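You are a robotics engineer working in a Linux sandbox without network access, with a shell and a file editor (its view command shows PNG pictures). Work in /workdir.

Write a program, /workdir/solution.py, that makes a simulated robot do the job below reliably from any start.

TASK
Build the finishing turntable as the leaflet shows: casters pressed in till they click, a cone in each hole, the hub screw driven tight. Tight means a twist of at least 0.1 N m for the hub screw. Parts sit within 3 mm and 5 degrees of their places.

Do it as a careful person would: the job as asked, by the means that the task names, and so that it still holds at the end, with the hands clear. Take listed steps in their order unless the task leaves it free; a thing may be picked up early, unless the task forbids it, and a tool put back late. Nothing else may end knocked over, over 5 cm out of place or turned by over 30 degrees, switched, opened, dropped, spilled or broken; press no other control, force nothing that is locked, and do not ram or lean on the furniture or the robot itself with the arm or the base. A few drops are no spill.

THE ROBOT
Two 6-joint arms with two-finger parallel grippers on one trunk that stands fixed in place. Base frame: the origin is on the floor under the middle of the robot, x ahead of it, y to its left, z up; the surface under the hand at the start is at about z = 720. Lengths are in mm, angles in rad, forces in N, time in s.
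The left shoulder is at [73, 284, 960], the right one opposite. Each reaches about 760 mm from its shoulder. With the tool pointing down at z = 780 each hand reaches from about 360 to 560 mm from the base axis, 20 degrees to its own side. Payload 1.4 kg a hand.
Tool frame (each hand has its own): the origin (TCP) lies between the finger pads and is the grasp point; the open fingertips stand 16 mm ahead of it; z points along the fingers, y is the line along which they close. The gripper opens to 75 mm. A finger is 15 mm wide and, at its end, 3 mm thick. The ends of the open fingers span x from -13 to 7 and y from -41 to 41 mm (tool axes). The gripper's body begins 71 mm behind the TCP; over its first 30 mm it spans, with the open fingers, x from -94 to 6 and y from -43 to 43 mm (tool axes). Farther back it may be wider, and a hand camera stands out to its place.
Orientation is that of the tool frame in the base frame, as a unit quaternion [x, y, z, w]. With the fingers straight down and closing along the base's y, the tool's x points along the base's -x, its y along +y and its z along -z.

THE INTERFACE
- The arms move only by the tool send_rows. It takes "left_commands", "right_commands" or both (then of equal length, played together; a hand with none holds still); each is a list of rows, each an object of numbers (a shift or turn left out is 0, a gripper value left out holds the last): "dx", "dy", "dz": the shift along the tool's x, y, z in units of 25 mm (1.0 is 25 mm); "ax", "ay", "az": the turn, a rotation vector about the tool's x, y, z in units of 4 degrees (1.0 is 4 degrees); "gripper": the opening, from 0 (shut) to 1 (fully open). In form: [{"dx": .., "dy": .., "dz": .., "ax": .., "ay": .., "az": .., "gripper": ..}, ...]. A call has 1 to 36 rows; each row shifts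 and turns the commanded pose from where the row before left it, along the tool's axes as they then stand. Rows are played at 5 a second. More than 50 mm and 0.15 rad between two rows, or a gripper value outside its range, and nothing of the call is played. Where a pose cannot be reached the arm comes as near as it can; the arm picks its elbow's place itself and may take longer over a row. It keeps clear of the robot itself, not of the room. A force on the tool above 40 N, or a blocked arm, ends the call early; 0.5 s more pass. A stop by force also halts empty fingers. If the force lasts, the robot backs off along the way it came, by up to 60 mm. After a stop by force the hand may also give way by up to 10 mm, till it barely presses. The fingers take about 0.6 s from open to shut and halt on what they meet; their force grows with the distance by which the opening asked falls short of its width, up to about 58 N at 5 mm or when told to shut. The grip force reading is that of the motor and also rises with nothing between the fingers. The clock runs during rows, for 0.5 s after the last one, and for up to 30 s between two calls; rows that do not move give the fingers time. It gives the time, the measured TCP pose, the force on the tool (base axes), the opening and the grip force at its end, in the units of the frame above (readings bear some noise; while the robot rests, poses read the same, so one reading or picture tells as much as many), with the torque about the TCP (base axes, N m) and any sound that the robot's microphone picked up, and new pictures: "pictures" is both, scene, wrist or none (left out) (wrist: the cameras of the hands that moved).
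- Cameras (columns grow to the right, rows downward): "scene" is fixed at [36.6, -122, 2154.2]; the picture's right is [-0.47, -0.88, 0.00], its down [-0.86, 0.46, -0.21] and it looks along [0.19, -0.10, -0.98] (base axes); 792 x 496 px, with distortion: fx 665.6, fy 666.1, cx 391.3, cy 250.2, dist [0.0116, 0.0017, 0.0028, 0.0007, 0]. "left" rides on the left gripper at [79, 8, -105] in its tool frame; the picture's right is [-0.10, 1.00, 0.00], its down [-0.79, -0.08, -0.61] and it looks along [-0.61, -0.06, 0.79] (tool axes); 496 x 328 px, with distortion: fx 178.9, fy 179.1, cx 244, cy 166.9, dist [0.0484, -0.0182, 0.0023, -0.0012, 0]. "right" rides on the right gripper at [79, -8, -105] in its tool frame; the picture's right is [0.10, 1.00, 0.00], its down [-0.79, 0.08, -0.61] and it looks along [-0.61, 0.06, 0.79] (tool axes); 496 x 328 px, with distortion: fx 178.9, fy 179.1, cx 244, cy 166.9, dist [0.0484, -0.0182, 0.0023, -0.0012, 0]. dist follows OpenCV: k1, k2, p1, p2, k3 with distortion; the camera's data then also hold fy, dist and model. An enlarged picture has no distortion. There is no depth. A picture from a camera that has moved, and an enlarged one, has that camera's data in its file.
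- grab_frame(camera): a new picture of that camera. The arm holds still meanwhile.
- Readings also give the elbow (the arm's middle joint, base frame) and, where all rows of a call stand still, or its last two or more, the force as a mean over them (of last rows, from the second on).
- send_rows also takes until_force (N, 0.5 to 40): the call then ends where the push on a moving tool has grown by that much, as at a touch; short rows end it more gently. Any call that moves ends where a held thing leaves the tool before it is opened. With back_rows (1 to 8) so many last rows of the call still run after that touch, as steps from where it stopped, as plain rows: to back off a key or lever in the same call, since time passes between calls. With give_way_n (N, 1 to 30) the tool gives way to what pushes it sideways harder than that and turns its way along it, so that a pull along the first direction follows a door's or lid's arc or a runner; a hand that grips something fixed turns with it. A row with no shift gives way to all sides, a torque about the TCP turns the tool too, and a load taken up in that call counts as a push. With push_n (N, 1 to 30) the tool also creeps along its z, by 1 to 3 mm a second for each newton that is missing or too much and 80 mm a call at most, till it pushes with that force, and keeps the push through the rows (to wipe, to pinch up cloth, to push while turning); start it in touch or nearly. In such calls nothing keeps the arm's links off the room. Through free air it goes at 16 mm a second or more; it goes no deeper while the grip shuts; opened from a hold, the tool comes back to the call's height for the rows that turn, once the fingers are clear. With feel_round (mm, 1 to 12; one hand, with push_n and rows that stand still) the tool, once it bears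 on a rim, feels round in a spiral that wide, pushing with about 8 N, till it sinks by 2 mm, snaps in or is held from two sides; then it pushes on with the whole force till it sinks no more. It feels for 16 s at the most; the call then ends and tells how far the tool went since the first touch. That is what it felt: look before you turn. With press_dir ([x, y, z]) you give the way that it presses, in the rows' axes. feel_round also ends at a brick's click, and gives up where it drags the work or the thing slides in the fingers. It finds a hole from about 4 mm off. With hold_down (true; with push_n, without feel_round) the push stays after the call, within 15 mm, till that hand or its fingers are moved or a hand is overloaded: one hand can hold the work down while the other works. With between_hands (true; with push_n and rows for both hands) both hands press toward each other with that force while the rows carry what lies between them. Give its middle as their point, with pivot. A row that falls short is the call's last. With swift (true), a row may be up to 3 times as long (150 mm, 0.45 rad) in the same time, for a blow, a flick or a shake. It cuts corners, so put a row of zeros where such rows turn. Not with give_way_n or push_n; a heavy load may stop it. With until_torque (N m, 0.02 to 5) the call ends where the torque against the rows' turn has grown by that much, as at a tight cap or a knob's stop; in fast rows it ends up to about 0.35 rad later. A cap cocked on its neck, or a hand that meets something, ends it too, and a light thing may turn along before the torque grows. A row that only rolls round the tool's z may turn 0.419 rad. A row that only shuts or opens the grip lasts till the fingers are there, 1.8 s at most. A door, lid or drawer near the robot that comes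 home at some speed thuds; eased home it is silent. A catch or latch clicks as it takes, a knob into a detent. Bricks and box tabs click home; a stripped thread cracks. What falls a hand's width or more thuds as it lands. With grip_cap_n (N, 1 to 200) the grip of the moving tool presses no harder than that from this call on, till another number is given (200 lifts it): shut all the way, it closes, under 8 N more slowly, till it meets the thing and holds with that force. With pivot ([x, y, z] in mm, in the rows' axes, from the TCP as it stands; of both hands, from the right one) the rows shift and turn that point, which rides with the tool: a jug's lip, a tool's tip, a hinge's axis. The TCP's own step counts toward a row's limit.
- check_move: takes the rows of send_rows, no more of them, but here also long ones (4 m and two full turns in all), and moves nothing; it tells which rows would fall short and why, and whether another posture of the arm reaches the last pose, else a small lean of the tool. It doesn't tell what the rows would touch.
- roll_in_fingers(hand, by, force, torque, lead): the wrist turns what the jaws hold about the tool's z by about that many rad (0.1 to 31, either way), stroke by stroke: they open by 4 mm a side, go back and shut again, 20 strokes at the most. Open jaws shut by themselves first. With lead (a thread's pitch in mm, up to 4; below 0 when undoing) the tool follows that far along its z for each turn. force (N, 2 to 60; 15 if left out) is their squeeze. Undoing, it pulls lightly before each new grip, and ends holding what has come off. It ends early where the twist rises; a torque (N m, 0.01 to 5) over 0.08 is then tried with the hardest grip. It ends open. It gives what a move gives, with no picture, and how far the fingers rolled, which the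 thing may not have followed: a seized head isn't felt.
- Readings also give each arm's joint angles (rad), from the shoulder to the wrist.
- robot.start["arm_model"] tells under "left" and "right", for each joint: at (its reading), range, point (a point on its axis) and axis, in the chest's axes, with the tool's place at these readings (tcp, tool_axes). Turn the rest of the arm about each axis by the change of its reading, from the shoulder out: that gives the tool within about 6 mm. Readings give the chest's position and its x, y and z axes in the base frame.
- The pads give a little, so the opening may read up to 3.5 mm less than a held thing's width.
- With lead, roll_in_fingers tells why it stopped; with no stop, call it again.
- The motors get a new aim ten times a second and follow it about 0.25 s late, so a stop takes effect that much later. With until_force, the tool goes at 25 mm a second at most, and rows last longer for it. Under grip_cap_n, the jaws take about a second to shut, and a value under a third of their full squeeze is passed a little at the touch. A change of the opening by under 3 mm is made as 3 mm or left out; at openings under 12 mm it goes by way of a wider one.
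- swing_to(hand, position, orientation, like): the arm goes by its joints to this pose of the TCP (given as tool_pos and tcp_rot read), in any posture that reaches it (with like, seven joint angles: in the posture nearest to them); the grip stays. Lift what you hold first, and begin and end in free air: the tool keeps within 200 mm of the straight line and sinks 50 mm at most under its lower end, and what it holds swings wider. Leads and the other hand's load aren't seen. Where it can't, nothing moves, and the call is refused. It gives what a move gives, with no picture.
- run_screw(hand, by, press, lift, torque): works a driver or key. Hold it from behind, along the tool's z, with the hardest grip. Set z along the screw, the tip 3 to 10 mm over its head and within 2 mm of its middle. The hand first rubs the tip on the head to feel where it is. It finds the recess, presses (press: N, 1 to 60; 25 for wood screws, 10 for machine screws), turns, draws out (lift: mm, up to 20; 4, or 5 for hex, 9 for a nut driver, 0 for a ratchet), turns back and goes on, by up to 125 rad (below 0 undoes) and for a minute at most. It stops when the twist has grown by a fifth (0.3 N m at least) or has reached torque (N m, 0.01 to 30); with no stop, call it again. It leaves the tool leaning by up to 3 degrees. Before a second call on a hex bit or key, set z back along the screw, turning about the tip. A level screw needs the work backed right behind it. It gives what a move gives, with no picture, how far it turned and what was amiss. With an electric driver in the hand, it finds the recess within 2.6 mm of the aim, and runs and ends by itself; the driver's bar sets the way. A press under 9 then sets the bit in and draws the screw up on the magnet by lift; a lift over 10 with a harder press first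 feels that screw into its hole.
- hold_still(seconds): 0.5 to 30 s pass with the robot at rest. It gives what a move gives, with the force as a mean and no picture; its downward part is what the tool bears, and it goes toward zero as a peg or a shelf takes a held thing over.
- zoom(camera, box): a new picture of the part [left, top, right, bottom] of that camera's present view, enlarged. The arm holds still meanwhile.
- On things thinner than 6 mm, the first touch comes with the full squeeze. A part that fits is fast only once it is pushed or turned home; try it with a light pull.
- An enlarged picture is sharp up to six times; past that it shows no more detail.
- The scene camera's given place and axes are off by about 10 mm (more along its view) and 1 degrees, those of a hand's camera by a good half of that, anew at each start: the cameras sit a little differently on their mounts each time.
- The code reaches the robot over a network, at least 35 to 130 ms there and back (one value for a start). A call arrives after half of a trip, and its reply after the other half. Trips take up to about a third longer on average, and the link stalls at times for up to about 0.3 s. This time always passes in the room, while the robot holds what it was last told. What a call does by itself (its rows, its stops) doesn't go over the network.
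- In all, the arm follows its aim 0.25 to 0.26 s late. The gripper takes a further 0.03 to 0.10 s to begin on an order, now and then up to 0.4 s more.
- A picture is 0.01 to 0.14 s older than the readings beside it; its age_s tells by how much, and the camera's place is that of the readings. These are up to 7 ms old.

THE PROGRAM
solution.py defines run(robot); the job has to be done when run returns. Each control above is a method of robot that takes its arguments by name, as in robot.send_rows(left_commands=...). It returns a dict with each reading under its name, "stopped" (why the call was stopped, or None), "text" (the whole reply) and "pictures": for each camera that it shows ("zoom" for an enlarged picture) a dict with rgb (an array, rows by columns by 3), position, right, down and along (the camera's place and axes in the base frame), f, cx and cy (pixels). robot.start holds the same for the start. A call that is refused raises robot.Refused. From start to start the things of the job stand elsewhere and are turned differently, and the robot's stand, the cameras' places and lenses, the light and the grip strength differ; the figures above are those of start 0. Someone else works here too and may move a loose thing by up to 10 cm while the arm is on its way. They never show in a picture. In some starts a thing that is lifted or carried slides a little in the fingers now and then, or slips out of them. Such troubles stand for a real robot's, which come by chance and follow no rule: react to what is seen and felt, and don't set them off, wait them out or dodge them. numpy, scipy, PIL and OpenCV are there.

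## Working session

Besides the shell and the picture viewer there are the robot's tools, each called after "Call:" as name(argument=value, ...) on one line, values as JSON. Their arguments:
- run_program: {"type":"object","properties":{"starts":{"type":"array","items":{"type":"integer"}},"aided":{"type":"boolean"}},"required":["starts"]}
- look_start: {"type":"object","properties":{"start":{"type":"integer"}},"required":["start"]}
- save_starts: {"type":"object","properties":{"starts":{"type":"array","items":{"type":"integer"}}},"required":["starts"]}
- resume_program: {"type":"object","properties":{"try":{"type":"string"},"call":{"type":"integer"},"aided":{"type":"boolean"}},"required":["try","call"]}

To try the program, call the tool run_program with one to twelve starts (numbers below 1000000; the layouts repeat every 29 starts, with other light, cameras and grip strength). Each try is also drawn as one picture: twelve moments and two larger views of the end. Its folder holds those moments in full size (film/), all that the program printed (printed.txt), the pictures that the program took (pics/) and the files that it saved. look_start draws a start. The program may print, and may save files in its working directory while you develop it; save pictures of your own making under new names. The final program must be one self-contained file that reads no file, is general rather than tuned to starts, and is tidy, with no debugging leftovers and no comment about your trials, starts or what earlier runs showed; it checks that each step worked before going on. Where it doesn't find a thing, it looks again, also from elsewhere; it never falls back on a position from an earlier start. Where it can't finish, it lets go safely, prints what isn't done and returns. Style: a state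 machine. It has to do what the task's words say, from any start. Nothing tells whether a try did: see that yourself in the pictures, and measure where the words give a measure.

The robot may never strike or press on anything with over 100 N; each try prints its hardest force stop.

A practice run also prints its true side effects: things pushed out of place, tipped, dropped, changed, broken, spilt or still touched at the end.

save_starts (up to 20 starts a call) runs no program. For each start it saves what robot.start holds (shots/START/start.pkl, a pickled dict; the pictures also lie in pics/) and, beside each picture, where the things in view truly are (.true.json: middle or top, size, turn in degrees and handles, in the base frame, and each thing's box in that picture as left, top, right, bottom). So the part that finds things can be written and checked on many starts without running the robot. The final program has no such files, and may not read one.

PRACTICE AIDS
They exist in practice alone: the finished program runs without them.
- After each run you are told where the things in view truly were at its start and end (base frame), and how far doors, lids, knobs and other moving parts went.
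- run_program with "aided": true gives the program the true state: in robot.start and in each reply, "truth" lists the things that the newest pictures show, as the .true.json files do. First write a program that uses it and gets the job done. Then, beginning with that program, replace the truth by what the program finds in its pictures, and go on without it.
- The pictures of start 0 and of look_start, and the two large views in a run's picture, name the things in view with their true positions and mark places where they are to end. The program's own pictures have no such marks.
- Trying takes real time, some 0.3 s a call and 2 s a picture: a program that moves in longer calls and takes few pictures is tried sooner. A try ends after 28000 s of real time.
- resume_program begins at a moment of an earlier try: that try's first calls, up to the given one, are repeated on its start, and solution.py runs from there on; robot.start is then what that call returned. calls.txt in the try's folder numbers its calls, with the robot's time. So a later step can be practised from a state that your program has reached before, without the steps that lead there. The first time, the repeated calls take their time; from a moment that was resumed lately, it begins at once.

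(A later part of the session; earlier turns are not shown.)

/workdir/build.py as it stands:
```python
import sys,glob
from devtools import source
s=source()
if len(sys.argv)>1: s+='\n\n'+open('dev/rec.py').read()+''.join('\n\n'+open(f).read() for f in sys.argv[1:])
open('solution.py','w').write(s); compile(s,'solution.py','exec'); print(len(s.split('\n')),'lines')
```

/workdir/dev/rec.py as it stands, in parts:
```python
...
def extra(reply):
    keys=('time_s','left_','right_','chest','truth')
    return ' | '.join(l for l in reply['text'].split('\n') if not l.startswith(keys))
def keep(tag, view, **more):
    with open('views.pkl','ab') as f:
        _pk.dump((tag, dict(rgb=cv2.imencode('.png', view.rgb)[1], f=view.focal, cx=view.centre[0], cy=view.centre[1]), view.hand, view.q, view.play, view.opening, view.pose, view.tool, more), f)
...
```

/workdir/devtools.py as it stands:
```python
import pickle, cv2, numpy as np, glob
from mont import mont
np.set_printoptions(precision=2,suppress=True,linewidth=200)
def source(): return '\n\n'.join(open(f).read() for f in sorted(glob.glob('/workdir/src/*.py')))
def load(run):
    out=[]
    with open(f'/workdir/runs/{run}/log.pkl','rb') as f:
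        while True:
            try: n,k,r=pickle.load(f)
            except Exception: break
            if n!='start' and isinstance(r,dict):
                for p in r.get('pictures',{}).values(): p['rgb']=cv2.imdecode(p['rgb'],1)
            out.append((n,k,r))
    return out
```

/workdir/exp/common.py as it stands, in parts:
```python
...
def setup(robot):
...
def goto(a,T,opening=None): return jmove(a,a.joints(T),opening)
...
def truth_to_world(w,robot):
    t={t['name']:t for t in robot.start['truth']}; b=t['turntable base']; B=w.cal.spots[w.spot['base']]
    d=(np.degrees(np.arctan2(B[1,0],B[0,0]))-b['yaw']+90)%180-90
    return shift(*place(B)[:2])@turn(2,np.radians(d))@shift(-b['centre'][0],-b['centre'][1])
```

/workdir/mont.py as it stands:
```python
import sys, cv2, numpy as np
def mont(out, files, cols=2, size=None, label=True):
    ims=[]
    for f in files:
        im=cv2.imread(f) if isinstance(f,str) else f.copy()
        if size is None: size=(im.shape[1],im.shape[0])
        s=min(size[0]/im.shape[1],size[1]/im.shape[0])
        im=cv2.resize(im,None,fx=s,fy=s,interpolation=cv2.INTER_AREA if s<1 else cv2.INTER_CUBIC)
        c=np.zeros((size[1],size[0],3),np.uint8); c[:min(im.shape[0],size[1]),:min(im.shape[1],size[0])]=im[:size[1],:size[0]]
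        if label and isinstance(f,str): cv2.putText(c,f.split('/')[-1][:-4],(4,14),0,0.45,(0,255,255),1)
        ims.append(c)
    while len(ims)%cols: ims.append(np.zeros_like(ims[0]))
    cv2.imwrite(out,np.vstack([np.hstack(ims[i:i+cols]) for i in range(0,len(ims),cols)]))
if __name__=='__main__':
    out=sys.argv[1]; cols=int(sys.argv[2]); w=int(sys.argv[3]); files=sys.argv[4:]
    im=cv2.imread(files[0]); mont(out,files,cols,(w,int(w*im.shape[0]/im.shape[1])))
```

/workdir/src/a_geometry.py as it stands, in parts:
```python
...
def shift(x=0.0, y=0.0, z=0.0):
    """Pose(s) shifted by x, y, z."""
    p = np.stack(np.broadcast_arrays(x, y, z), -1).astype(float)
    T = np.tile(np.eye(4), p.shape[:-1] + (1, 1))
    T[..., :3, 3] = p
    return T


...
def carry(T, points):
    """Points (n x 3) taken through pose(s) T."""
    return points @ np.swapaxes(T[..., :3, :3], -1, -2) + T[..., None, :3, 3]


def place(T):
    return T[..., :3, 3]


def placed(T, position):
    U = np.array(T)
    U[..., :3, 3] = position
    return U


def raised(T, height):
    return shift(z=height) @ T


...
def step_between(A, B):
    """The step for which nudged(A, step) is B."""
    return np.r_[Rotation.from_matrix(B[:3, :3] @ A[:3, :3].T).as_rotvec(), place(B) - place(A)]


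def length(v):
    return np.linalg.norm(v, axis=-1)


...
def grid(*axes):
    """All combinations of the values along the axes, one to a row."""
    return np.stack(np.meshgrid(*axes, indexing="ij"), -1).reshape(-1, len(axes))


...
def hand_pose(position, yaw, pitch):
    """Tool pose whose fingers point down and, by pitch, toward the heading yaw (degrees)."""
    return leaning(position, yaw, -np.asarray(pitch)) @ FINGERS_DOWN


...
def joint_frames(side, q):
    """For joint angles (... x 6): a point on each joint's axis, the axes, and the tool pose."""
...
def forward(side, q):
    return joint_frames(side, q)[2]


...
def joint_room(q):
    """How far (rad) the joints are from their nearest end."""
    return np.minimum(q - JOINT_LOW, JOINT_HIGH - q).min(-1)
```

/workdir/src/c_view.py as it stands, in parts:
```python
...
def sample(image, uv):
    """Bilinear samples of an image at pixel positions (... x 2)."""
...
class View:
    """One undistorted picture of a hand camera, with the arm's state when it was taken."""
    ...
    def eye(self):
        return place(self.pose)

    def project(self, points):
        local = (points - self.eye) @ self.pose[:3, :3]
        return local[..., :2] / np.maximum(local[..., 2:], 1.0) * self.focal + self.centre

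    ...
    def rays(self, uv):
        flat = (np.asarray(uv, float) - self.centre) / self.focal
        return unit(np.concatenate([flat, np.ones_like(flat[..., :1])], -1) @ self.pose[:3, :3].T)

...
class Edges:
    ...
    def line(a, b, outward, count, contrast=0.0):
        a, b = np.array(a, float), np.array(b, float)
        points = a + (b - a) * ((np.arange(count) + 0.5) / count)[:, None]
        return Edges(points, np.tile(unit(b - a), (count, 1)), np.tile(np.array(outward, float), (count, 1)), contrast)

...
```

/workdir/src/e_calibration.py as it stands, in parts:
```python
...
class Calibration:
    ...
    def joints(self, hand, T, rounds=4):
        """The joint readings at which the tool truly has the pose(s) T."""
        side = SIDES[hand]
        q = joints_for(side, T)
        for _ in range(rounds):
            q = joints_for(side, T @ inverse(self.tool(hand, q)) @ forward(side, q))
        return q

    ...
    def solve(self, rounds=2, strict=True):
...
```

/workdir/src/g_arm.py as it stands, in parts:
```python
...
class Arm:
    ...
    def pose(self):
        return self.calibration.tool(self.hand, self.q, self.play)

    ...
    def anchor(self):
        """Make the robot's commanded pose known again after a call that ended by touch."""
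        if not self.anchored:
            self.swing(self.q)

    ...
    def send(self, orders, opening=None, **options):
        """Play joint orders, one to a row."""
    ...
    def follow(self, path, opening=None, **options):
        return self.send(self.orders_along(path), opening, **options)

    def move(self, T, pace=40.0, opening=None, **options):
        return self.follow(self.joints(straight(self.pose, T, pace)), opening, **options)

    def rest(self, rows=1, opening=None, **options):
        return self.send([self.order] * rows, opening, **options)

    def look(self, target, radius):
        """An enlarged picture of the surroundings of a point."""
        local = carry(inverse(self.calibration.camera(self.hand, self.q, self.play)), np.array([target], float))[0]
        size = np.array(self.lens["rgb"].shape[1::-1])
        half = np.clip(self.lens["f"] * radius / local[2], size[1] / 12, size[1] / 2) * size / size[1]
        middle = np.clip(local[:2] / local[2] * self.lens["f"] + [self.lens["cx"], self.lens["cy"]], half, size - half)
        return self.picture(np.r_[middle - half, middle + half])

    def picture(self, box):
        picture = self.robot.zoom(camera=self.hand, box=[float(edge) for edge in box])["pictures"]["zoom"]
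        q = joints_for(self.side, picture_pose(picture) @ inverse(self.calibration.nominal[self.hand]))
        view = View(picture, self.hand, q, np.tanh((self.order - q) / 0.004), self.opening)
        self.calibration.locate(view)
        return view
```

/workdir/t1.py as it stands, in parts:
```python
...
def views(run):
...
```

Call:
run_program(starts=[2,9], aided=true)

```text
start 2: the program ran to its end; ended at 228 s after 238 calls; force stops 0; side effects: none; picture: runs/011_start2/film.png
truly, at the start (base frame, mm): turntable base middle [455.0, 69.0, 753.0], turned -91.0 degrees; bronze sleeve middle [337.0, 405.0, 729.0], turned -70.0 degrees; turntable platter middle [505.0, 361.0, 734.0], turned 43.0 degrees; hub washer middle [282.0, 163.0, 724.0], turned 170.0 degrees; painting cone middle [603.0, 4.0, 743.0], turned -29.0 degrees; painting cone middle [299.0, -59.0, 743.0], turned 72.0 degrees; painting cone middle [238.0, -130.0, 743.0], turned 19.0 degrees; painting cone middle [493.0, -52.0, 743.0], turned 25.0 degrees; painting cone middle [595.0, 166.0, 743.0], turned 93.0 degrees; painting cone middle [520.0, -292.0, 743.0], turned 166.0 degrees; ball caster middle [350.0, -354.0, 732.0], turned -135.0 degrees; ball caster middle [392.0, -78.0, 732.0], turned 44.0 degrees; ball caster middle [608.0, -196.0, 732.0], turned -18.0 degrees; ball caster middle [668.0, -162.0, 732.0], turned -30.0 degrees; ball caster middle [293.0, 85.0, 732.0], turned -100.0 degrees; ball caster middle [228.0, -42.0, 732.0], turned 110.0 degrees
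truly, at the end (base frame, mm): turntable base middle [455.0, 69.0, 753.0], turned -91.0 degrees; bronze sleeve middle [337.0, 405.0, 729.0], turned -70.0 degrees; turntable platter middle [505.0, 361.0, 734.0], turned 43.0 degrees; hub washer middle [282.0, 163.0, 724.0], turned 170.0 degrees; painting cone middle [603.0, 4.0, 743.0], turned -29.0 degrees; painting cone middle [299.0, -59.0, 743.0], turned 72.0 degrees; painting cone middle [238.0, -130.0, 743.0], turned 19.0 degrees; painting cone middle [493.0, -52.0, 743.0], turned 25.0 degrees; painting cone middle [595.0, 166.0, 743.0], turned 93.0 degrees; painting cone middle [520.0, -292.0, 743.0], turned 166.0 degrees; ball caster middle [350.0, -354.0, 732.0], turned -135.0 degrees; ball caster middle [392.0, -78.0, 732.0], turned 44.0 degrees; ball caster middle [608.0, -196.0, 732.0], turned -18.0 degrees; ball caster middle [668.0, -162.0, 732.0], turned -30.0 degrees; ball caster middle [293.0, 85.0, 732.0], turned -100.0 degrees; ball caster middle [228.0, -42.0, 732.0], turned 110.0 degrees

start 9: the program ran to its end; ended at 226 s after 238 calls; force stops 0; side effects: none; picture: runs/011_start9/film.png
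truly, at the start (base frame, mm): turntable base middle [541.0, -92.0, 753.0], turned -101.0 degrees; bronze sleeve middle [412.0, 231.0, 743.0], turned 57.0 degrees; turntable platter middle [556.0, 165.0, 734.0], turned -86.0 degrees; hub washer middle [373.0, -76.0, 724.0], turned 78.0 degrees; painting cone middle [533.0, -212.0, 730.0], turned 151.0 degrees; painting cone middle [331.0, -332.0, 743.0], turned -64.0 degrees; painting cone middle [333.0, -223.0, 743.0], turned 178.0 degrees; painting cone middle [604.0, -497.0, 730.0], turned -15.0 degrees; painting cone middle [597.0, -250.0, 743.0], turned 121.0 degrees; painting cone middle [399.0, -208.0, 743.0], turned 42.0 degrees; ball caster middle [341.0, -278.0, 731.0], turned 105.0 degrees; ball caster middle [494.0, -331.0, 732.0], turned -40.0 degrees; ball caster middle [437.0, -490.0, 732.0], turned -170.0 degrees; ball caster middle [367.0, -128.0, 732.0], turned -153.0 degrees; ball caster middle [482.0, -261.0, 732.0], turned -141.0 degrees; ball caster middle [482.0, -418.0, 732.0], turned -167.0 degrees
truly, at the end (base frame, mm): turntable base middle [541.0, -92.0, 753.0], turned -101.0 degrees; bronze sleeve middle [412.0, 231.0, 743.0], turned 57.0 degrees; turntable platter middle [556.0, 165.0, 734.0], turned -86.0 degrees; hub washer middle [373.0, -76.0, 724.0], turned 78.0 degrees; painting cone middle [533.0, -212.0, 730.0], turned 151.0 degrees; painting cone middle [333.0, -223.0, 743.0], turned 178.0 degrees; painting cone middle [604.0, -497.0, 730.0], turned -15.0 degrees; painting cone middle [597.0, -250.0, 743.0], turned 121.0 degrees; painting cone middle [399.0, -208.0, 743.0], turned 42.0 degrees; ball caster middle [494.0, -331.0, 732.0], turned -40.0 degrees; ball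 caster middle [437.0, -490.0, 732.0], turned -170.0 degrees; ball caster middle [367.0, -128.0, 732.0], turned -153.0 degrees; ball caster middle [482.0, -261.0, 732.0], turned -141.0 degrees; ball caster middle [482.0, -418.0, 732.0], turned -167.0 degrees; hub screw middle [387.0, 37.0, 740.0], turned -90.0 degrees; tusk wedge middle [392.0, 350.0, 728.0], turned -90.0 degrees
```

View /workdir/view/a.png

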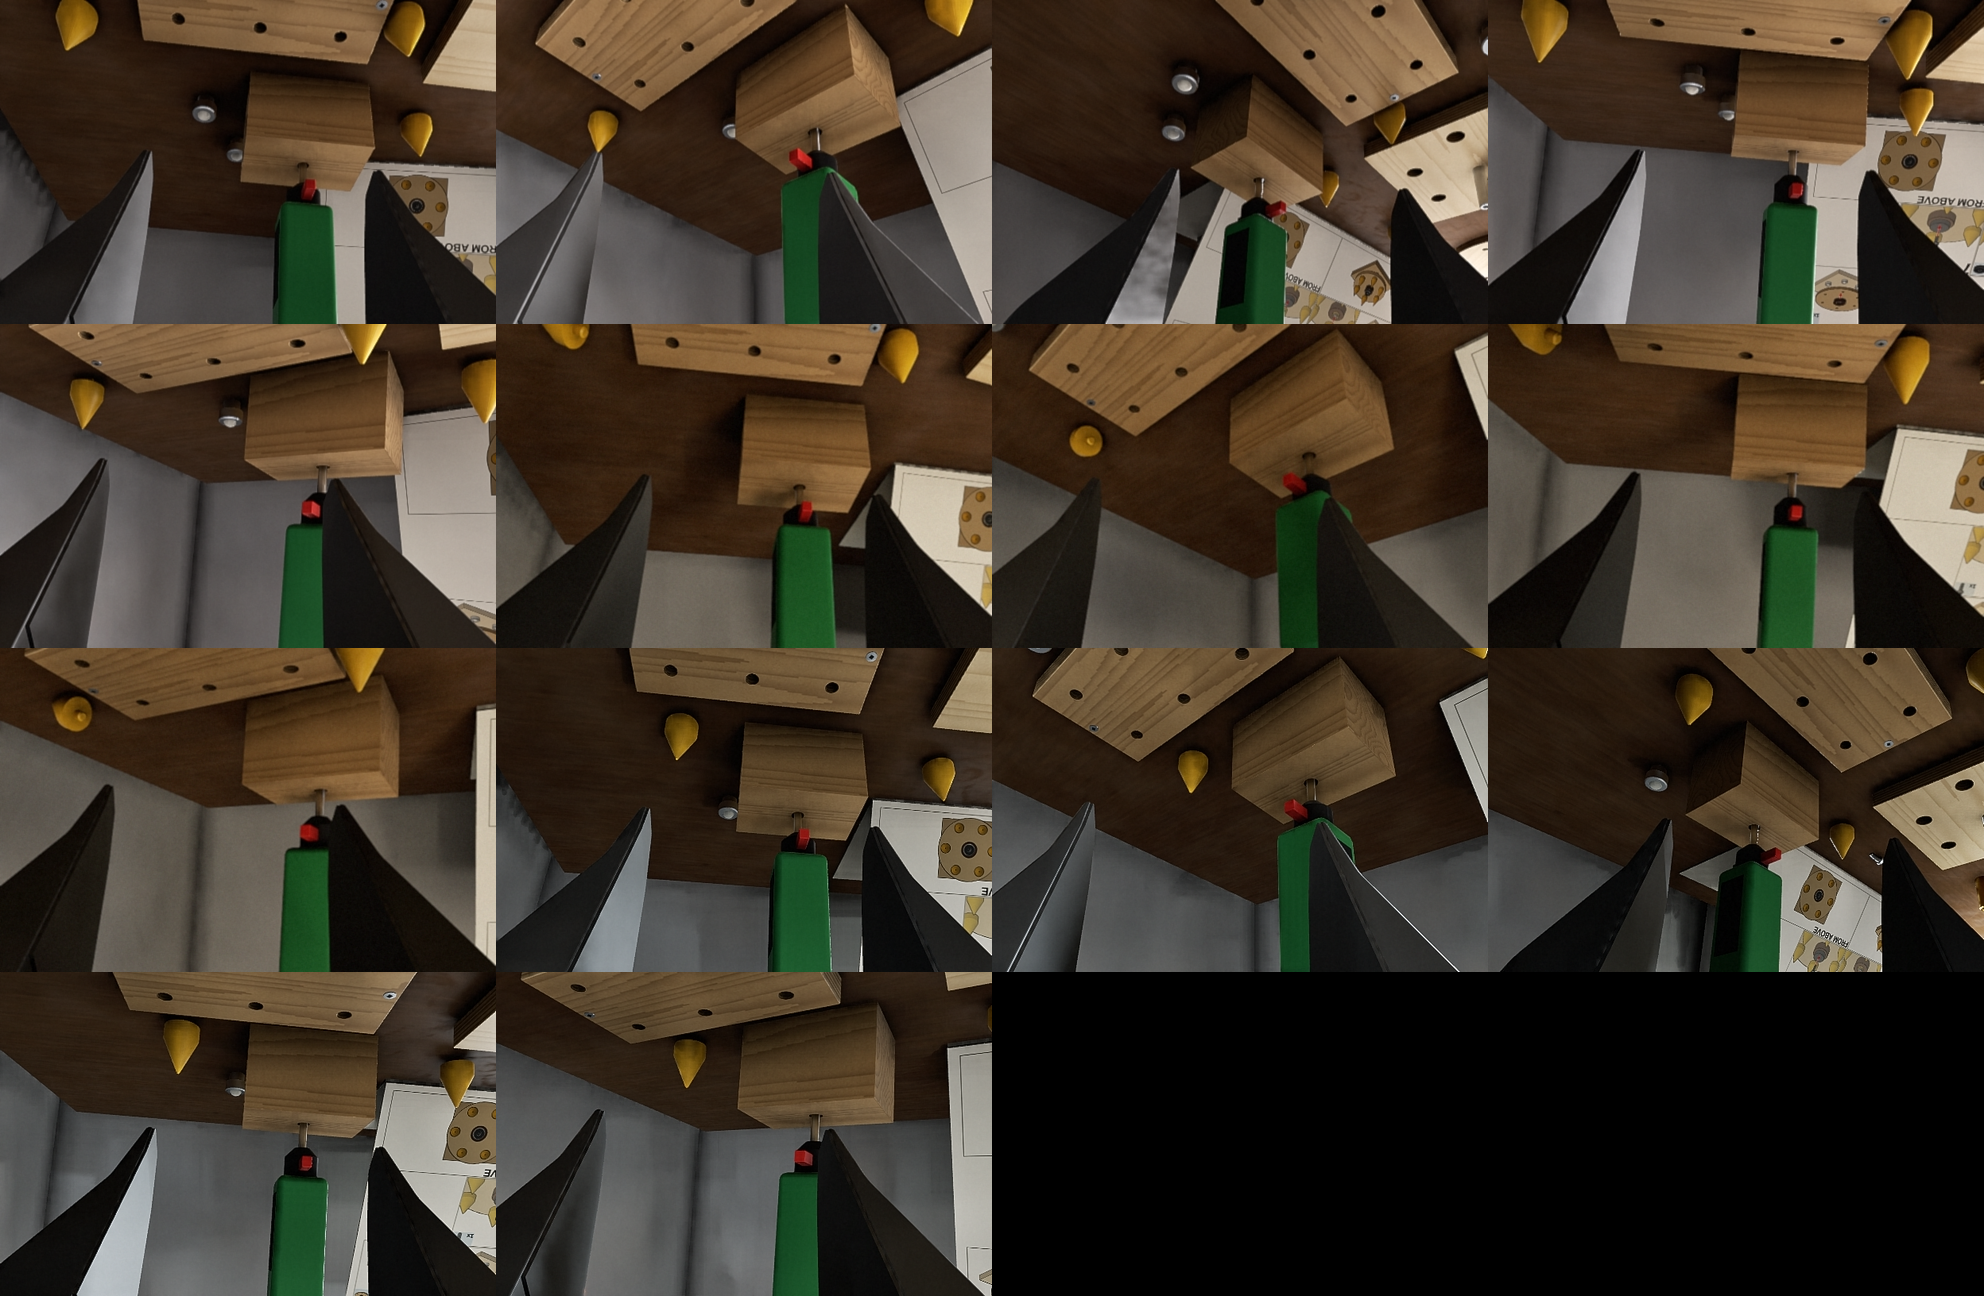

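```bash
cd /workdir && python -c "import matplotlib" ; cat > /tmp/t.py <<'E'
from devtools import *
np.set_printoptions(precision=0,suppress=True)
can=np.full((800,1900,3),255,np.uint8)
cols=[(255,0,0),(0,150,0),(0,0,255),(200,0,200),(0,160,200),(90,90,90)]
for r,run in enumerate(('011_start2','011_start9')):
    D=pickle.load(open(f'runs/{run}/D.pkl','rb')); S=[d for d in D if isinstance(d[0],int)]
    o=np.array([d[2] for d in S]); q=np.array([d[3] for d in S]); q2=np.array([d[4] for d in S])
    for j in range(6):
        for arr,th in ((o,1),(q,2)):
            pts=np.c_[10+np.arange(len(S))*10,200+400*r-(arr[:,j]-o[0,j])*3000].astype(np.int32); cv2.polylines(can,[pts],False,cols[j],th)
    for d in D:
        if not isinstance(d[0],int) and r==0: print(d[0],(d[2]-d[3])*1e3,np.array(d[5]))
cv2.imwrite('view/a.png',can)
E
python /tmp/t.py; cat runs/011_start2/out.txt
```

```text
('big', 3) [ -2.  11.  19. -42.  11.   3.] [ 0. -0.  2.]
rest [ -2.  10.  20. -18.   8.   3.] [ 1. -0.  0.]
rest [ -2.  11.  19. -17.   8.   3.] [ 0. -1.  2.]
('big', 3) [ -2. -25. -13.  39.   8.   2.] [ 0.  0. -2.]
rest [ -2. -24. -13.  18.   8.   5.] [-0.  0. -1.]
rest [ -2. -24. -11.  16.   9.   5.] [ 0. -0. -2.]
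('big', 10) [ -3.  15.  21. -20.   7.   3.] [ 0. -1.  2.]
rest [ -3.  15.  17. -15.   6.   2.] [ 0. -0.  1.]
rest [ -3.  16.  15. -13.   6.   2.] [0. 1. 2.]
('big', 10) [ -3. -32. -21.  20.   7.   2.] [-1. -1. -2.]
rest [ -4. -32. -21.  19.   5.   2.] [ 0.  1. -2.]
rest [ -3. -32. -20.  18.   7.   2.] [ 0.  0. -2.]
('big', 3) [ -3. -24. -18.  41.   5.   4.] [-1. -0. -2.]
rest [ -2. -24. -15.  16.   7.   6.] [ 0. -1. -2.]
rest [ -2. -23. -16.  17.   7.   5.] [-0. -0. -1.]
('big', 3) [ -2.  11.  17. -39.   7.   4.] [1. 0. 2.]
rest [ -3.  10.  17. -18.   4.   3.] [ 1. -0.  1.]
rest [ -3.  10.  16. -17.   4.   3.] [ 0. -1.  1.]
('big', 10) [ -3. -33. -22.  18.   6.   4.] [-1. -1. -3.]
rest [ -4. -32. -20.  16.   5.   3.] [ 0. -0. -2.]
rest [ -4. -33. -18.  15.   5.   3.] [ 0.  0. -2.]
('big', 10) [ -4.  14.  22. -19.   4.   2.] [-0.  0.  1.]
rest [ -4.  14.  21. -16.   4.   2.] [2. 0. 2.]
rest [ -4.  14.  20. -15.   4.   2.] [ 0. -0.  0.]
('big', 3) [ -2.  21. -18.  26.  22.  17.] [-3. -2. -0.]
rest [ -5.  19. -17.   9.   7.   7.] [-3. -2. -0.]
rest [ -4.  18. -16.   9.   7.   8.] [-3. -2.  1.]
('big', 3) [ -5. -27.  21. -26. -23. -24.] [ 2.  1. -0.]
rest [ -3. -27.  19. -17.  -8. -16.] [ 3.  2. -1.]
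rest [ -3. -26.  19. -17.  -8. -16.] [ 3.  2. -1.]
('big', 10) [  5.  21. -22.  20.  13.  11.] [-3. -3.  0.]
rest [  5.  20. -20.  17.  11.   9.] [-3. -3. -1.]
rest [  5.  20. -19.  16.  11.   8.] [-3. -3.  0.]
('big', 10) [-13. -30.  10.  -9. -15. -16.] [ 3.  2. -1.]
rest [-11. -30.  12. -10. -11. -17.] [ 2.  1. -1.]
rest [-11. -30.  12. -10. -11. -17.] [ 3.  2. -1.]
('big', 3) [-10. -27.  13. -17. -20. -22.] [ 3.  2. -0.]
rest [-10. -26.   8.  -5. -14. -18.] [ 3. -0. -1.]
rest [-10. -26.   7.  -4. -14. -18.] [ 3.  2. -1.]
('big', 3) [ -1.  20. -26.  32.  16.  18.] [-3. -2. -0.]
rest [ -1.  20. -25.  20.   9.  13.] [-4. -2. -0.]
rest [ -1.  20. -24.  19.   9.  13.] [-4. -0. -0.]
('big', 10) [-12. -28.  16. -15. -14. -19.] [ 3.  2. -0.]
rest [-13. -26.  14. -12. -14. -19.] [ 2.  1. -1.]
rest [-13. -26.  14. -12. -14. -19.] [ 2.  1. -1.]
('big', 10) [  5.  20. -24.  22.   9.  12.] [-3. -2.  0.]
rest [  5.  19. -22.  18.   8.  10.] [-3. -2. -0.]
rest [  5.  20. -23.  21.   7.  10.] [-2. -2.  0.]
every row is in reachTraceback (most recent call last):
  File "<string>", line 1, in <module>
    import matplotlib
ModuleNotFoundError: No module named 'matplotlib'
```

View /workdir/view/a.png

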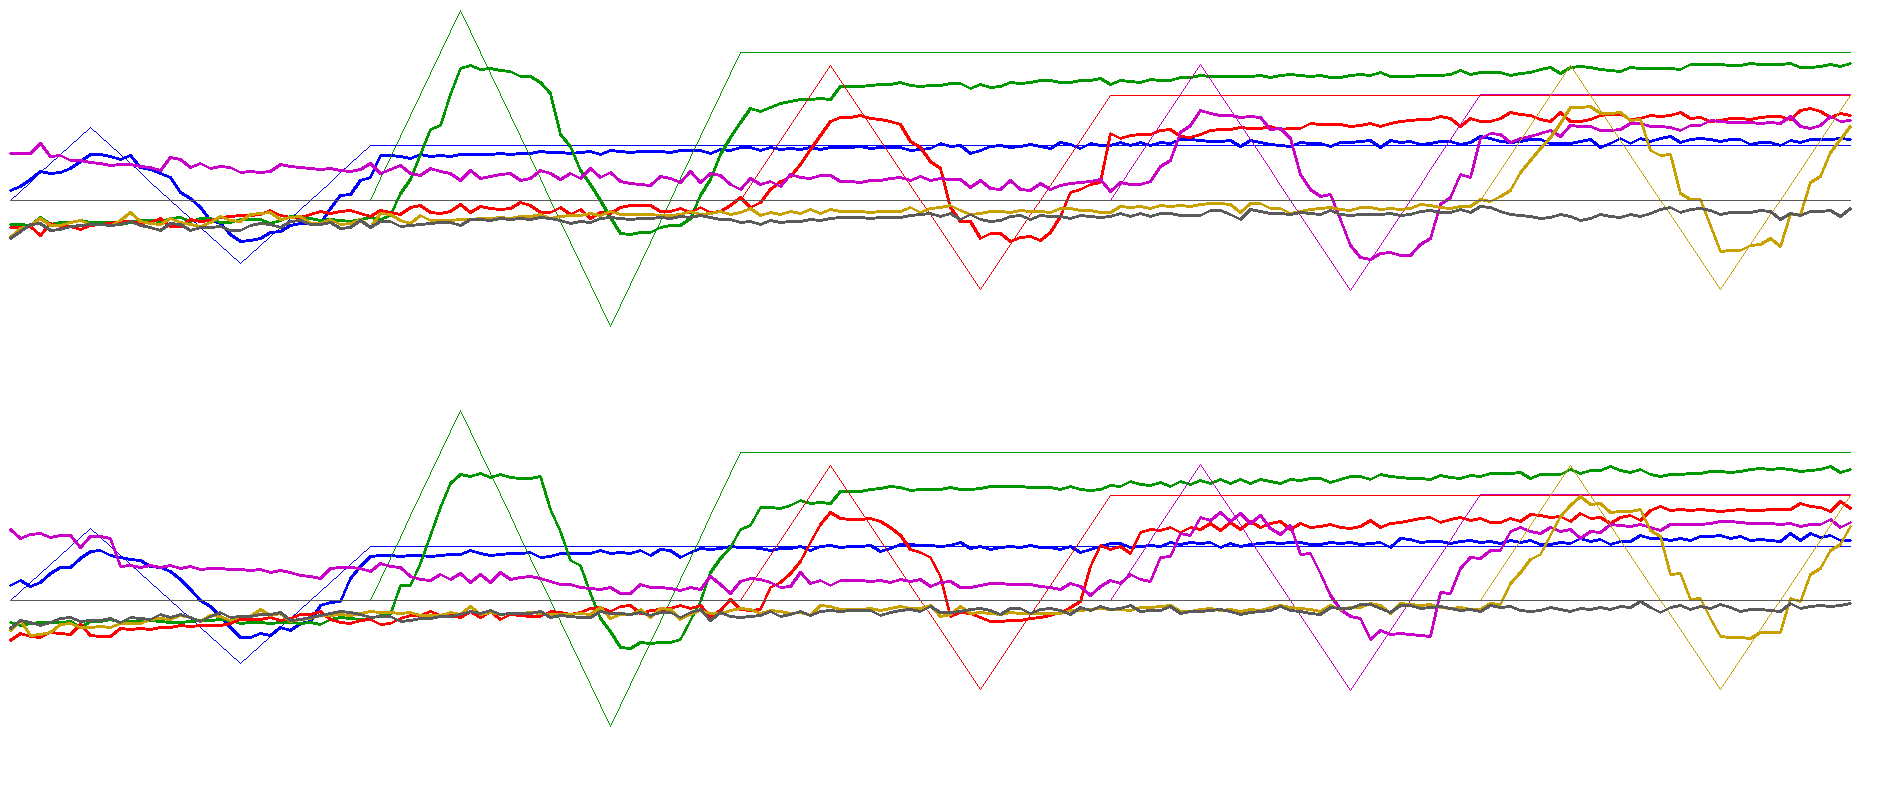

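```bash
cd /workdir && cat >> devtools.py <<'E'
def kept(run,View):
    out=[]
    with open(f'/workdir/runs/{run}/views.pkl','rb') as f:
        while True:
            try: t=pickle.load(f)
            except Exception: break
            p=dict(t[1],rgb=cv2.imdecode(t[1]['rgb'],1)); v=View(p,*t[2:6]); v.pose,v.tool=t[6:8]; v.tag=t[0]; v.more=t[8]; out.append(v)
    return out
E
cat > /tmp/t.py <<'E'
from devtools import *
exec(source())
for run in ('010_start2','010_start9','010_start14'):
    V=[v for v in kept(run,View) if v.tag=='driver']; vals,fing,spots,spot,nom=pickle.load(open(f'runs/{run}/cal.pkl','rb'))
    A=np.zeros((3,3)); b=np.zeros(3)
    for v in V:
        c=v.smooth; m=(c[...,0]>3*c[...,1])&(c[...,0]>60); ys,xs=np.nonzero(m); r=v.rays([xs.mean(),ys.mean()]); P=np.eye(3)-np.outer(r,r); A+=P; b+=P@v.eye
    R=np.linalg.solve(A,b); print(run,R,R-place(spots[spot['kt']]))
    if run=='010_start14':
        ims=[]
        def grid_im(v,O,U,Wd):
            a,bb=np.meshgrid(np.arange(-70,70,.3),np.arange(930,710,-.3)); P=O+a[...,None]*U+bb[...,None]*[0,0,1]
            im=np.ascontiguousarray(sample(v.rgb,v.project(P))[...,::-1]); im=np.clip(im*1.5,0,255).astype(np.uint8)
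            for t in range(-60,70,10): cv2.line(im,(int((t+70)/.3),0),(int((t+70)/.3),2000),(255,255,0) if t==0 else (110,110,110))
            for z in range(720,930,10): cv2.line(im,(0,int((930-z)/.3)),(30,int((930-z)/.3)),(0,255,255)); cv2.putText(im,str(z),(32,int((930-z)/.3)+4),0,.35,(0,255,255))
            return im
        O=np.r_[R[0]+20,R[1],0]
        ims=[grid_im(V[3],O,np.array([0,-1,0]),0),grid_im(V[2],O,np.array([-1,0,0]),0),grid_im(V[1],O,np.array([1,0,0]),0),grid_im(V[0],O-[33,0,0],np.array([0,-1,0]),0)]
        cv2.imwrite('view/a.png',np.hstack(ims))
E
python /tmp/t.py; python mont.py view/b.png 4 450 $(python - <<'E'
from devtools import *
import pickle
for r in ('008_start16','008_start25'):
    st,log=pickle.load(open(f'runs/{r}/log.pkl','rb'))
    for tag,rep,c,l in log:
        if isinstance(tag,tuple) and 'driver' in str(tag): cv2.imwrite(f'/tmp/{r}{tag[1]}.png',rep['pictures']['zoom']['rgb'][...,::-1]); print(f'/tmp/{r}{tag[1]}.png')
E
); python -c "
import cv2,numpy as np
a=cv2.imread('view/a.png');b=cv2.imread('view/b.png'); b=cv2.resize(b,(a.shape[1],int(b.shape[0]*a.shape[1]/b.shape[1]))); cv2.imwrite('view/a.png',np.vstack([a,b]))"
```

```text
010_start2 [ 574.9  -106.35  827.91] [102.3   50.14 107.92]
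010_start9 [ 675.48 -304.52  828.3 ] [100.49  50.04 108.31]
010_start14 [ 563.56 -149.38  829.6 ] [100.33  48.28 109.6 ]
```

View /workdir/view/a.png

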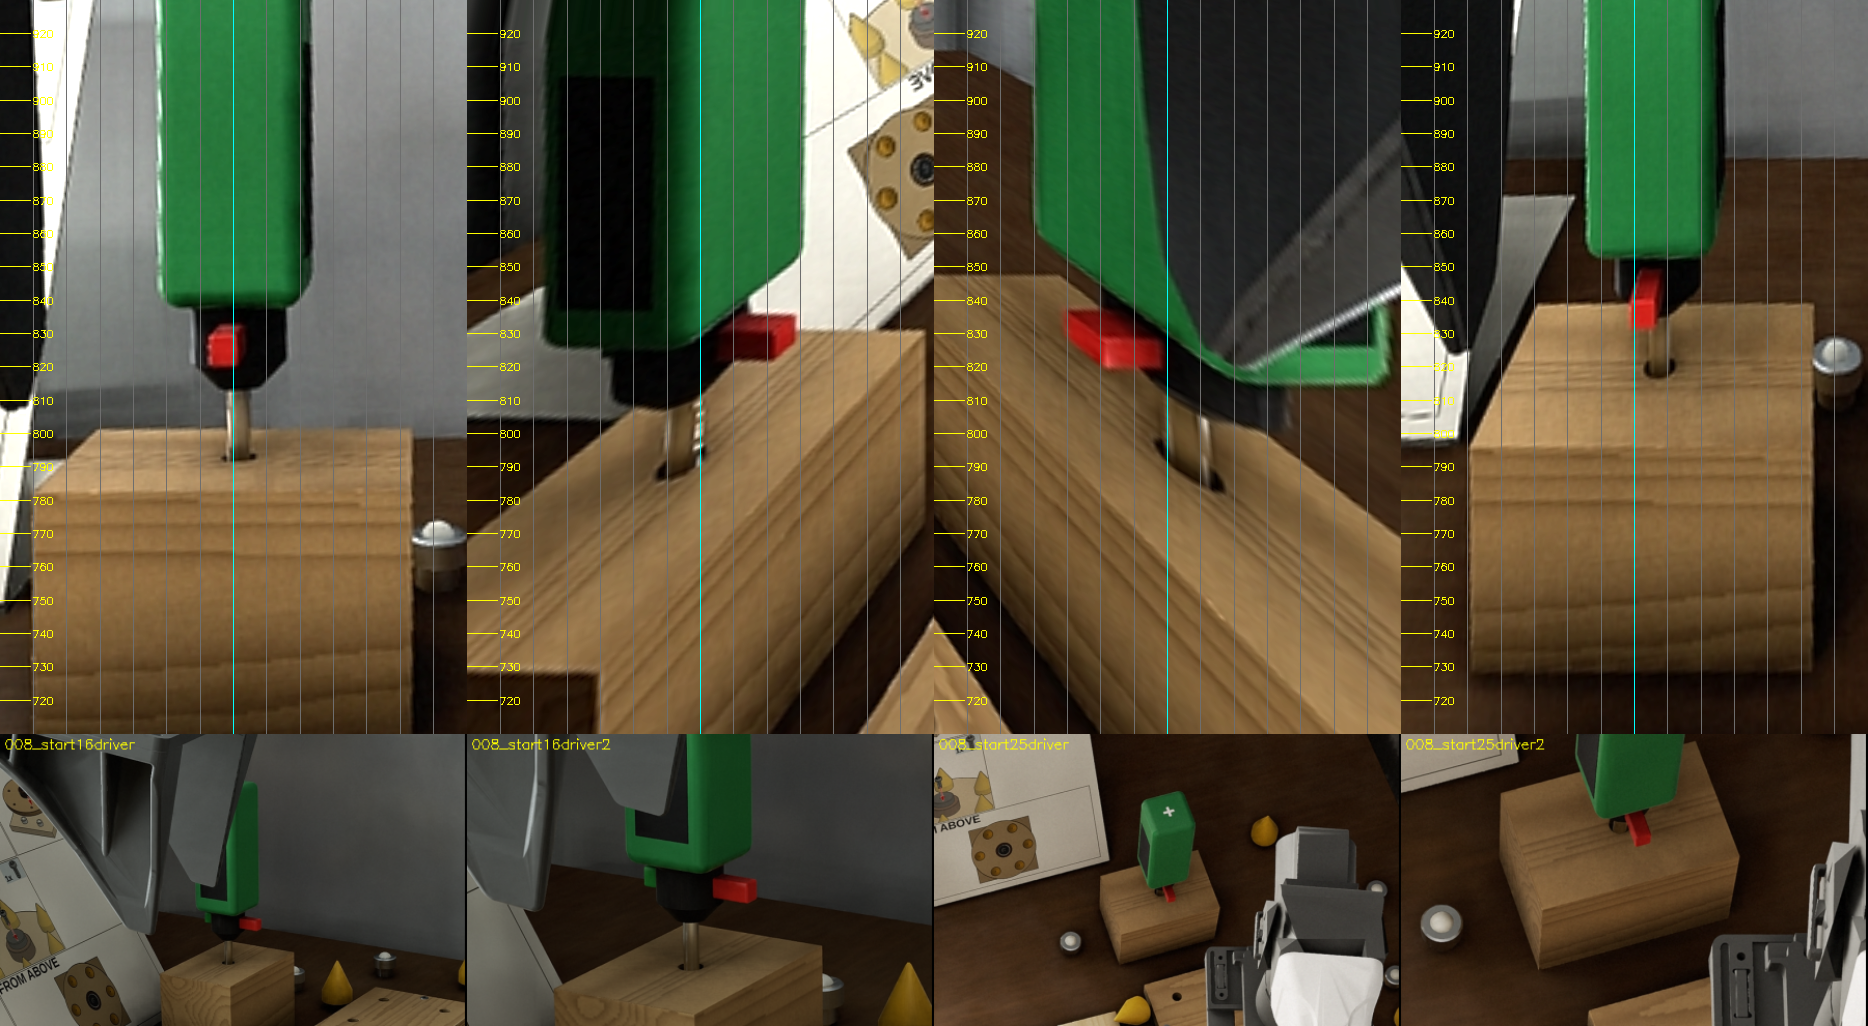

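```bash
cd /workdir
cat >> exp/common.py <<'E'
def settle(a,T,point=(0,0,0),tol=0.6,n=6,verbose=True):
    P=np.array([point],float)
    for it in range(n+1):
        e=carry(T,P)[0]-carry(a.pose,P)[0]
        if verbose: print('   settle',e,np.degrees(step_between(a.pose,T)[:3]))
        if it==n or (length(e[:2])<tol and abs(e[2])<1.2): break
        pts,axes,_=joint_frames(a.side,a.q); at=carry(forward(a.side,a.q),P)[0]
        J=np.r_[np.cross(axes,at-pts).T,axes.T]; Wt=np.array([1,1,.5,25,25,15.]); e6=np.r_[e,step_between(a.pose,T)[:3]]
        gap=a.order-a.q; best=None
        for m in grid(*[[0,1]]*6)[1:].astype(bool):
            A=J[:,m]*Wt[:,None]; d=np.zeros(6); d[m]=np.linalg.lstsq(A,e6*Wt,rcond=None)[0]
            same=gap*np.sign(d)>0.5*a.LAG
            sig=np.where(same,1,1.5)*np.array([1.5,3,4,2.5,2,2])*1e-3
            cost=np.sum(((J@d-e6)*Wt)**2)+np.sum((J[:,m]*Wt[:,None]*sig[m])**2)
            if best is None or cost<best[0]: best=(cost,m,d,same)
        _,m,d,same=best
        order=np.where(m,np.where(same,a.order+d,a.q+d+np.sign(d)*0.8*a.LAG),a.order)
        a.send([order]*3)
def find_red(views):
    A=np.zeros((3,3)); b=np.zeros(3)
    for v in views:
        c=v.smooth; m=(c[...,0]>3*c[...,1])&(c[...,0]>60); ys,xs=np.nonzero(m); r=v.rays([xs.mean(),ys.mean()]); P=np.eye(3)-np.outer(r,r); A+=P; b+=P@v.eye
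    return np.linalg.solve(A,b)
E
cat > exp/e8.py <<'E'
def say(tag,r,h='right'): print(tag,r['time_s'],'stopped',r['stopped'],'|',extra(r),'|',r[h+'_contact_force'],r[h+'_ft_torque'],r[h+'_grip_width'],r[h+'_grasp_force'])
def go(robot):
    w=setup(robot); cal=w.cal; a=w.arms['right']; l=w.arms['left']; B=cal.spots[w.spot['base']]
    K=place(cal.spots[w.spot['kt']]); D=K+[130,50,0]
    vs=[]
    for dy,p,x,y,z in ((45,30,-50,-110,260),(-50,30,-50,140,260),(0,55,-60,50,260)):
        T=hand_pose(K+[x,y,z],dy,p)
        if joint_room(a.joints(T))<0.03: print('skip',dy,p); continue
        goto(a,T); a.rest(3); v=a.look(D+[0,0,150],150); keep('driver',v); vs.append(v)
    R=find_red(vs); print('red',R-K); D=np.r_[R[0]+30,R[1],720]
    G=hand_pose(D+[0,0,190],0,55)
    a.move(G@shift(0,0,-70),opening=70); a.rest(3); keep('pre',a.look(D+[0,0,130],150))
    a.move(G,20); a.rest(3); settle(a,G)
    say('grip',a.rest(5,0)); keep('held',a.picture([0,0,496,328])); print(step_between(G,a.pose))
    G=a.pose
    for h in (30,60,90):
        a.move(raised(G,h),10); say('lift',a.rest(3)); print(step_between(raised(G,h),a.pose))
    S=carry(truth_to_world(w,robot),np.array([[387,37,720.]]))[0]
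    az=np.degrees(np.arctan2(S[1]+300,S[0]-60))
    U=hand_pose([S[0],S[1],1000],az-10,55)
    a.move(U,30); a.rest(3); settle(a,U)
    for yaw,pos in ((-90,[0,130,860]),(-40,[-90,110,860])):
        T=hand_pose(np.r_[S[:2],0]+pos,yaw,35); print(joint_room(l.joints(T)))
        goto(l,raised(T,80)); l.move(T); l.rest(3); keep('tip',l.look(np.r_[S[:2],810],90),tool=a.pose); l.move(raised(T,80))
    l.move(T); l.rest(3)
    down=(U[:3,:3].T@[0,0,-1]).tolist()
    U2=shift(0,25,0)@U
    a.move(U2); r=a.follow(a.joints(np.array([raised(U2,-3*k) for k in range(1,35)])),until_force=6); say('touch',r); print(place(a.pose))
    zt=a.pose[2,3]
    for n in (6,12,20):
        say('push%d'%n,a.rest(8,push_n=n,press_dir=down)); print(step_between(U2,a.pose)); keep('push',l.look(np.r_[S[:2],760],45),tool=a.pose)
    a.send([a.q+ (a.joints(raised(U2,-20))-a.q)*f for f in (.2,.5,.8,1)]); a.anchor()
    U3=placed(U,np.r_[S[:2],zt+12+8]); a.move(U3,15); a.rest(3); settle(a,U3); keep('over',l.look(np.r_[S[:2],760],45),tool=a.pose)
    print('calls',robot.n)
    try: say('run_screw',robot.run_screw(hand='right',by=1,press=6,lift=15))
    except robot.Refused as e: print(e)
    keep('after',l.look(np.r_[S[:2],760],45),tool=a.pose)
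E
python build.py exp/common.py exp/e8.py
```

```text
927 lines
```

Call:
run_program(starts=[9], aided=true)

```text
start 9: the program ran to its end; ended at 250 s after 98 calls; force stops 0; side effects: tt tool power is still touched; picture: runs/012_start9/film.png
truly, at the start (base frame, mm): turntable base middle [541.0, -92.0, 753.0], turned -101.0 degrees; bronze sleeve middle [412.0, 231.0, 743.0], turned 57.0 degrees; turntable platter middle [556.0, 165.0, 734.0], turned -86.0 degrees; hub washer middle [373.0, -76.0, 724.0], turned 78.0 degrees; painting cone middle [533.0, -212.0, 730.0], turned 151.0 degrees; painting cone middle [331.0, -332.0, 743.0], turned -64.0 degrees; painting cone middle [333.0, -223.0, 743.0], turned 178.0 degrees; painting cone middle [604.0, -497.0, 730.0], turned -15.0 degrees; painting cone middle [597.0, -250.0, 743.0], turned 121.0 degrees; painting cone middle [399.0, -208.0, 743.0], turned 42.0 degrees; ball caster middle [341.0, -278.0, 731.0], turned 105.0 degrees; ball caster middle [494.0, -331.0, 732.0], turned -40.0 degrees; ball caster middle [437.0, -490.0, 732.0], turned -170.0 degrees; ball caster middle [367.0, -128.0, 732.0], turned -153.0 degrees; ball caster middle [482.0, -261.0, 732.0], turned -141.0 degrees; ball caster middle [482.0, -418.0, 732.0], turned -167.0 degrees
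truly, at the end (base frame, mm): turntable base middle [541.0, -92.0, 753.0], turned -101.0 degrees; bronze sleeve middle [412.0, 231.0, 743.0], turned 57.0 degrees; turntable platter middle [556.0, 165.0, 734.0], turned -86.0 degrees; hub washer middle [373.0, -76.0, 724.0], turned 78.0 degrees; painting cone middle [533.0, -212.0, 730.0], turned 151.0 degrees; painting cone middle [331.0, -332.0, 743.0], turned -64.0 degrees; painting cone middle [333.0, -223.0, 743.0], turned 178.0 degrees; painting cone middle [604.0, -497.0, 730.0], turned -15.0 degrees; painting cone middle [560.0, -213.0, 730.0], turned -19.0 degrees; painting cone middle [399.0, -208.0, 743.0], turned 42.0 degrees; ball caster middle [341.0, -278.0, 731.0], turned 105.0 degrees; ball caster middle [494.0, -331.0, 732.0], turned -40.0 degrees; ball caster middle [437.0, -490.0, 732.0], turned -170.0 degrees; ball caster middle [367.0, -128.0, 732.0], turned -153.0 degrees; ball caster middle [482.0, -261.0, 732.0], turned -141.0 degrees; ball caster middle [482.0, -418.0, 732.0], turned -167.0 degrees
```

```bash
cd /workdir && cat > show.py <<'E'
import sys
from devtools import *
exec(source())
run=sys.argv[1]; tags=sys.argv[2].split(','); cols=int(sys.argv[3]) if len(sys.argv)>3 else 4
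ims=[]
for v in kept(run,View):
    if v.tag in tags or (tags==['-'] and v.tag!='survey'):
        im=np.ascontiguousarray(v.rgb[...,::-1]); cv2.putText(im,v.tag,(4,14),0,.5,(0,255,255)); ims.append(im)
if len(sys.argv)>4: ims=eval('ims['+sys.argv[4]+']')
mont('view/a.png',ims,cols,(420,274))
E
cat > o.sh <<'E'
sed 's/  */ /g; s/\(\.[0-9]\)[0-9]*/\1/g; s/| right joints allow[^]]*]//; s/| left joints allow[^]]*]//' runs/$1/out.txt | cut -c1-${2:-400}
E
sh o.sh 012_start9 700; python show.py 012_start9 -
```

```text
none -55
none 55
calibrated 59.7 9 [0.0 0.1 0.0] [0.1 0.3 0.3 ]
skip 45 30
red [101.3 49.4 106.5]
 settle [2.4 1.1 0.7] [ 0.1 -0.3 0.1]
 settle [2.8 0.7 0.7] [-0.3 -0.4 -0.2]
 settle [-1.3 -0.1 -3.6] [-0.6 1.1 -0.5]
 settle [-1.9 -0.2 -2.1] [-0.6 1.0 -0.5]
 settle [-1.6 0.0 -0.5] [-0.1 0.3 -0.7 ]
 settle [-0.8 0.2 0.0] [-0.1 0.1 -0.7]
 settle [-0.9 0.3 0.1] [-0.2 0.1 -0.7]
grip 89.8 stopped None  | [-6.4, -0.6, 0.4] [-0.0, 0.0, -0.0] 41.8 58.6
[ 0. -0. 0.0 1.0 -0.6 -0.1]
lift 93.0 stopped None  | [0.0, 0.6, -6.5] [-0.0, -0.5, 0.0] 41.8 59.0
[ 0. 0.0 -0. 0.5 -0.6 -14.3]
lift 96.4 stopped None  | [-3.1, -0.4, -4.9] [0.0, -0.4, 0.0] 41.8 58.6
[ -0. 0.0 0.0 1.5 0.7 -24.5]
lift 100.3 stopped None  | [-5.1, 0.2, -3.5] [-0.0, -0.0, 0.0] 41.8 59.1
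[ 0. 0.0 -0.0 -7.7 -2.3 -25.0]
 settle [10.8 5.4 22.8] [ 3.2 -3.2 -0.0]
 settle [ 5.0 5.7 17.1] [ 2.5 -1.7 0.9 ]
 settle [ 0.6 1.4 -0.2] [-0.1 0.4 0.9]
 settle [-0.0 0.0 -2.2] [-1.0 0.6 1.3]
 settle [-1.3 -1.8 5.8] [-0.3 0.2 1.3]
 settle [ 4.3 6.0 15.0] [ 2.0 -1.6 1.2]
 settle [ 5.0 3.8 12.6 ] [ 1.9 -1.3 0.2]
0.7
0.4
touch 145.3 stopped stopped in row 26 (right hand): the force on the tool changed by as much as was asked; the commanded pose now lies on the row's line, as far along as the tool got  | stopped in row 26 (right hand): the force on the tool changed by as much as was asked; the commanded pose now lies on the row's line, as far along as the tool got | [-1.2, -0.4, 0.9] [-0.0, 0.0, 0.0] 41.8 58.7
[377.5 56.0 921.9]
push6 147.5 stopped None  | [1.3, -0.1, 2.0] [-0.1, 0.1, 0.0] 41.8 58.8
[ -0.0 0.0 0. -7.4 -5.1 -78.2]
push12 149.9 stopped None  | [-1.0, 0.7, 5.2] [-0.1, 0.1, 0.0] 41.8 59.2
[ 0. -0. -0. -2.3 0.5 -78.5]
push20 152.2 stopped None  | [-1.4, -2.0, 10.1] [-0.3, 0.1, 0.0] 41.8 58.8
[ 0.0 -0.0 -0.0 11.0 9.3 -81.0]
 settle [ 6.2 9.7 18.5] [ 3.1 -2.7 -0.1]
 settle [3.0 2.5 5.4] [ 0.4 -0.8 -1.0]
 settle [1.4 1.0 2.8 ] [ 0.2 -0.0 -1.1]
 settle [-0.6 -0.6 -0.0] [-0.2 0.7 -1.5]
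 settle [5.7 6.6 6.1] [ 1.6 -0.8 -1.5]
 settle [5.8 4.4 5.0] [ 0.8 -1.0 -1.5]
 settle [ 1.4 0.0 -0.9] [-0.6 0.1 -1.2]
calls 96
run_screw 250.2 stopped nothing hangs on the bit | turned: 0.0 | stopped: nothing hangs on the bit | [2.7, 3.1, -2.8] [0.0, -0.0, 0.0] 41.8 59.2
```

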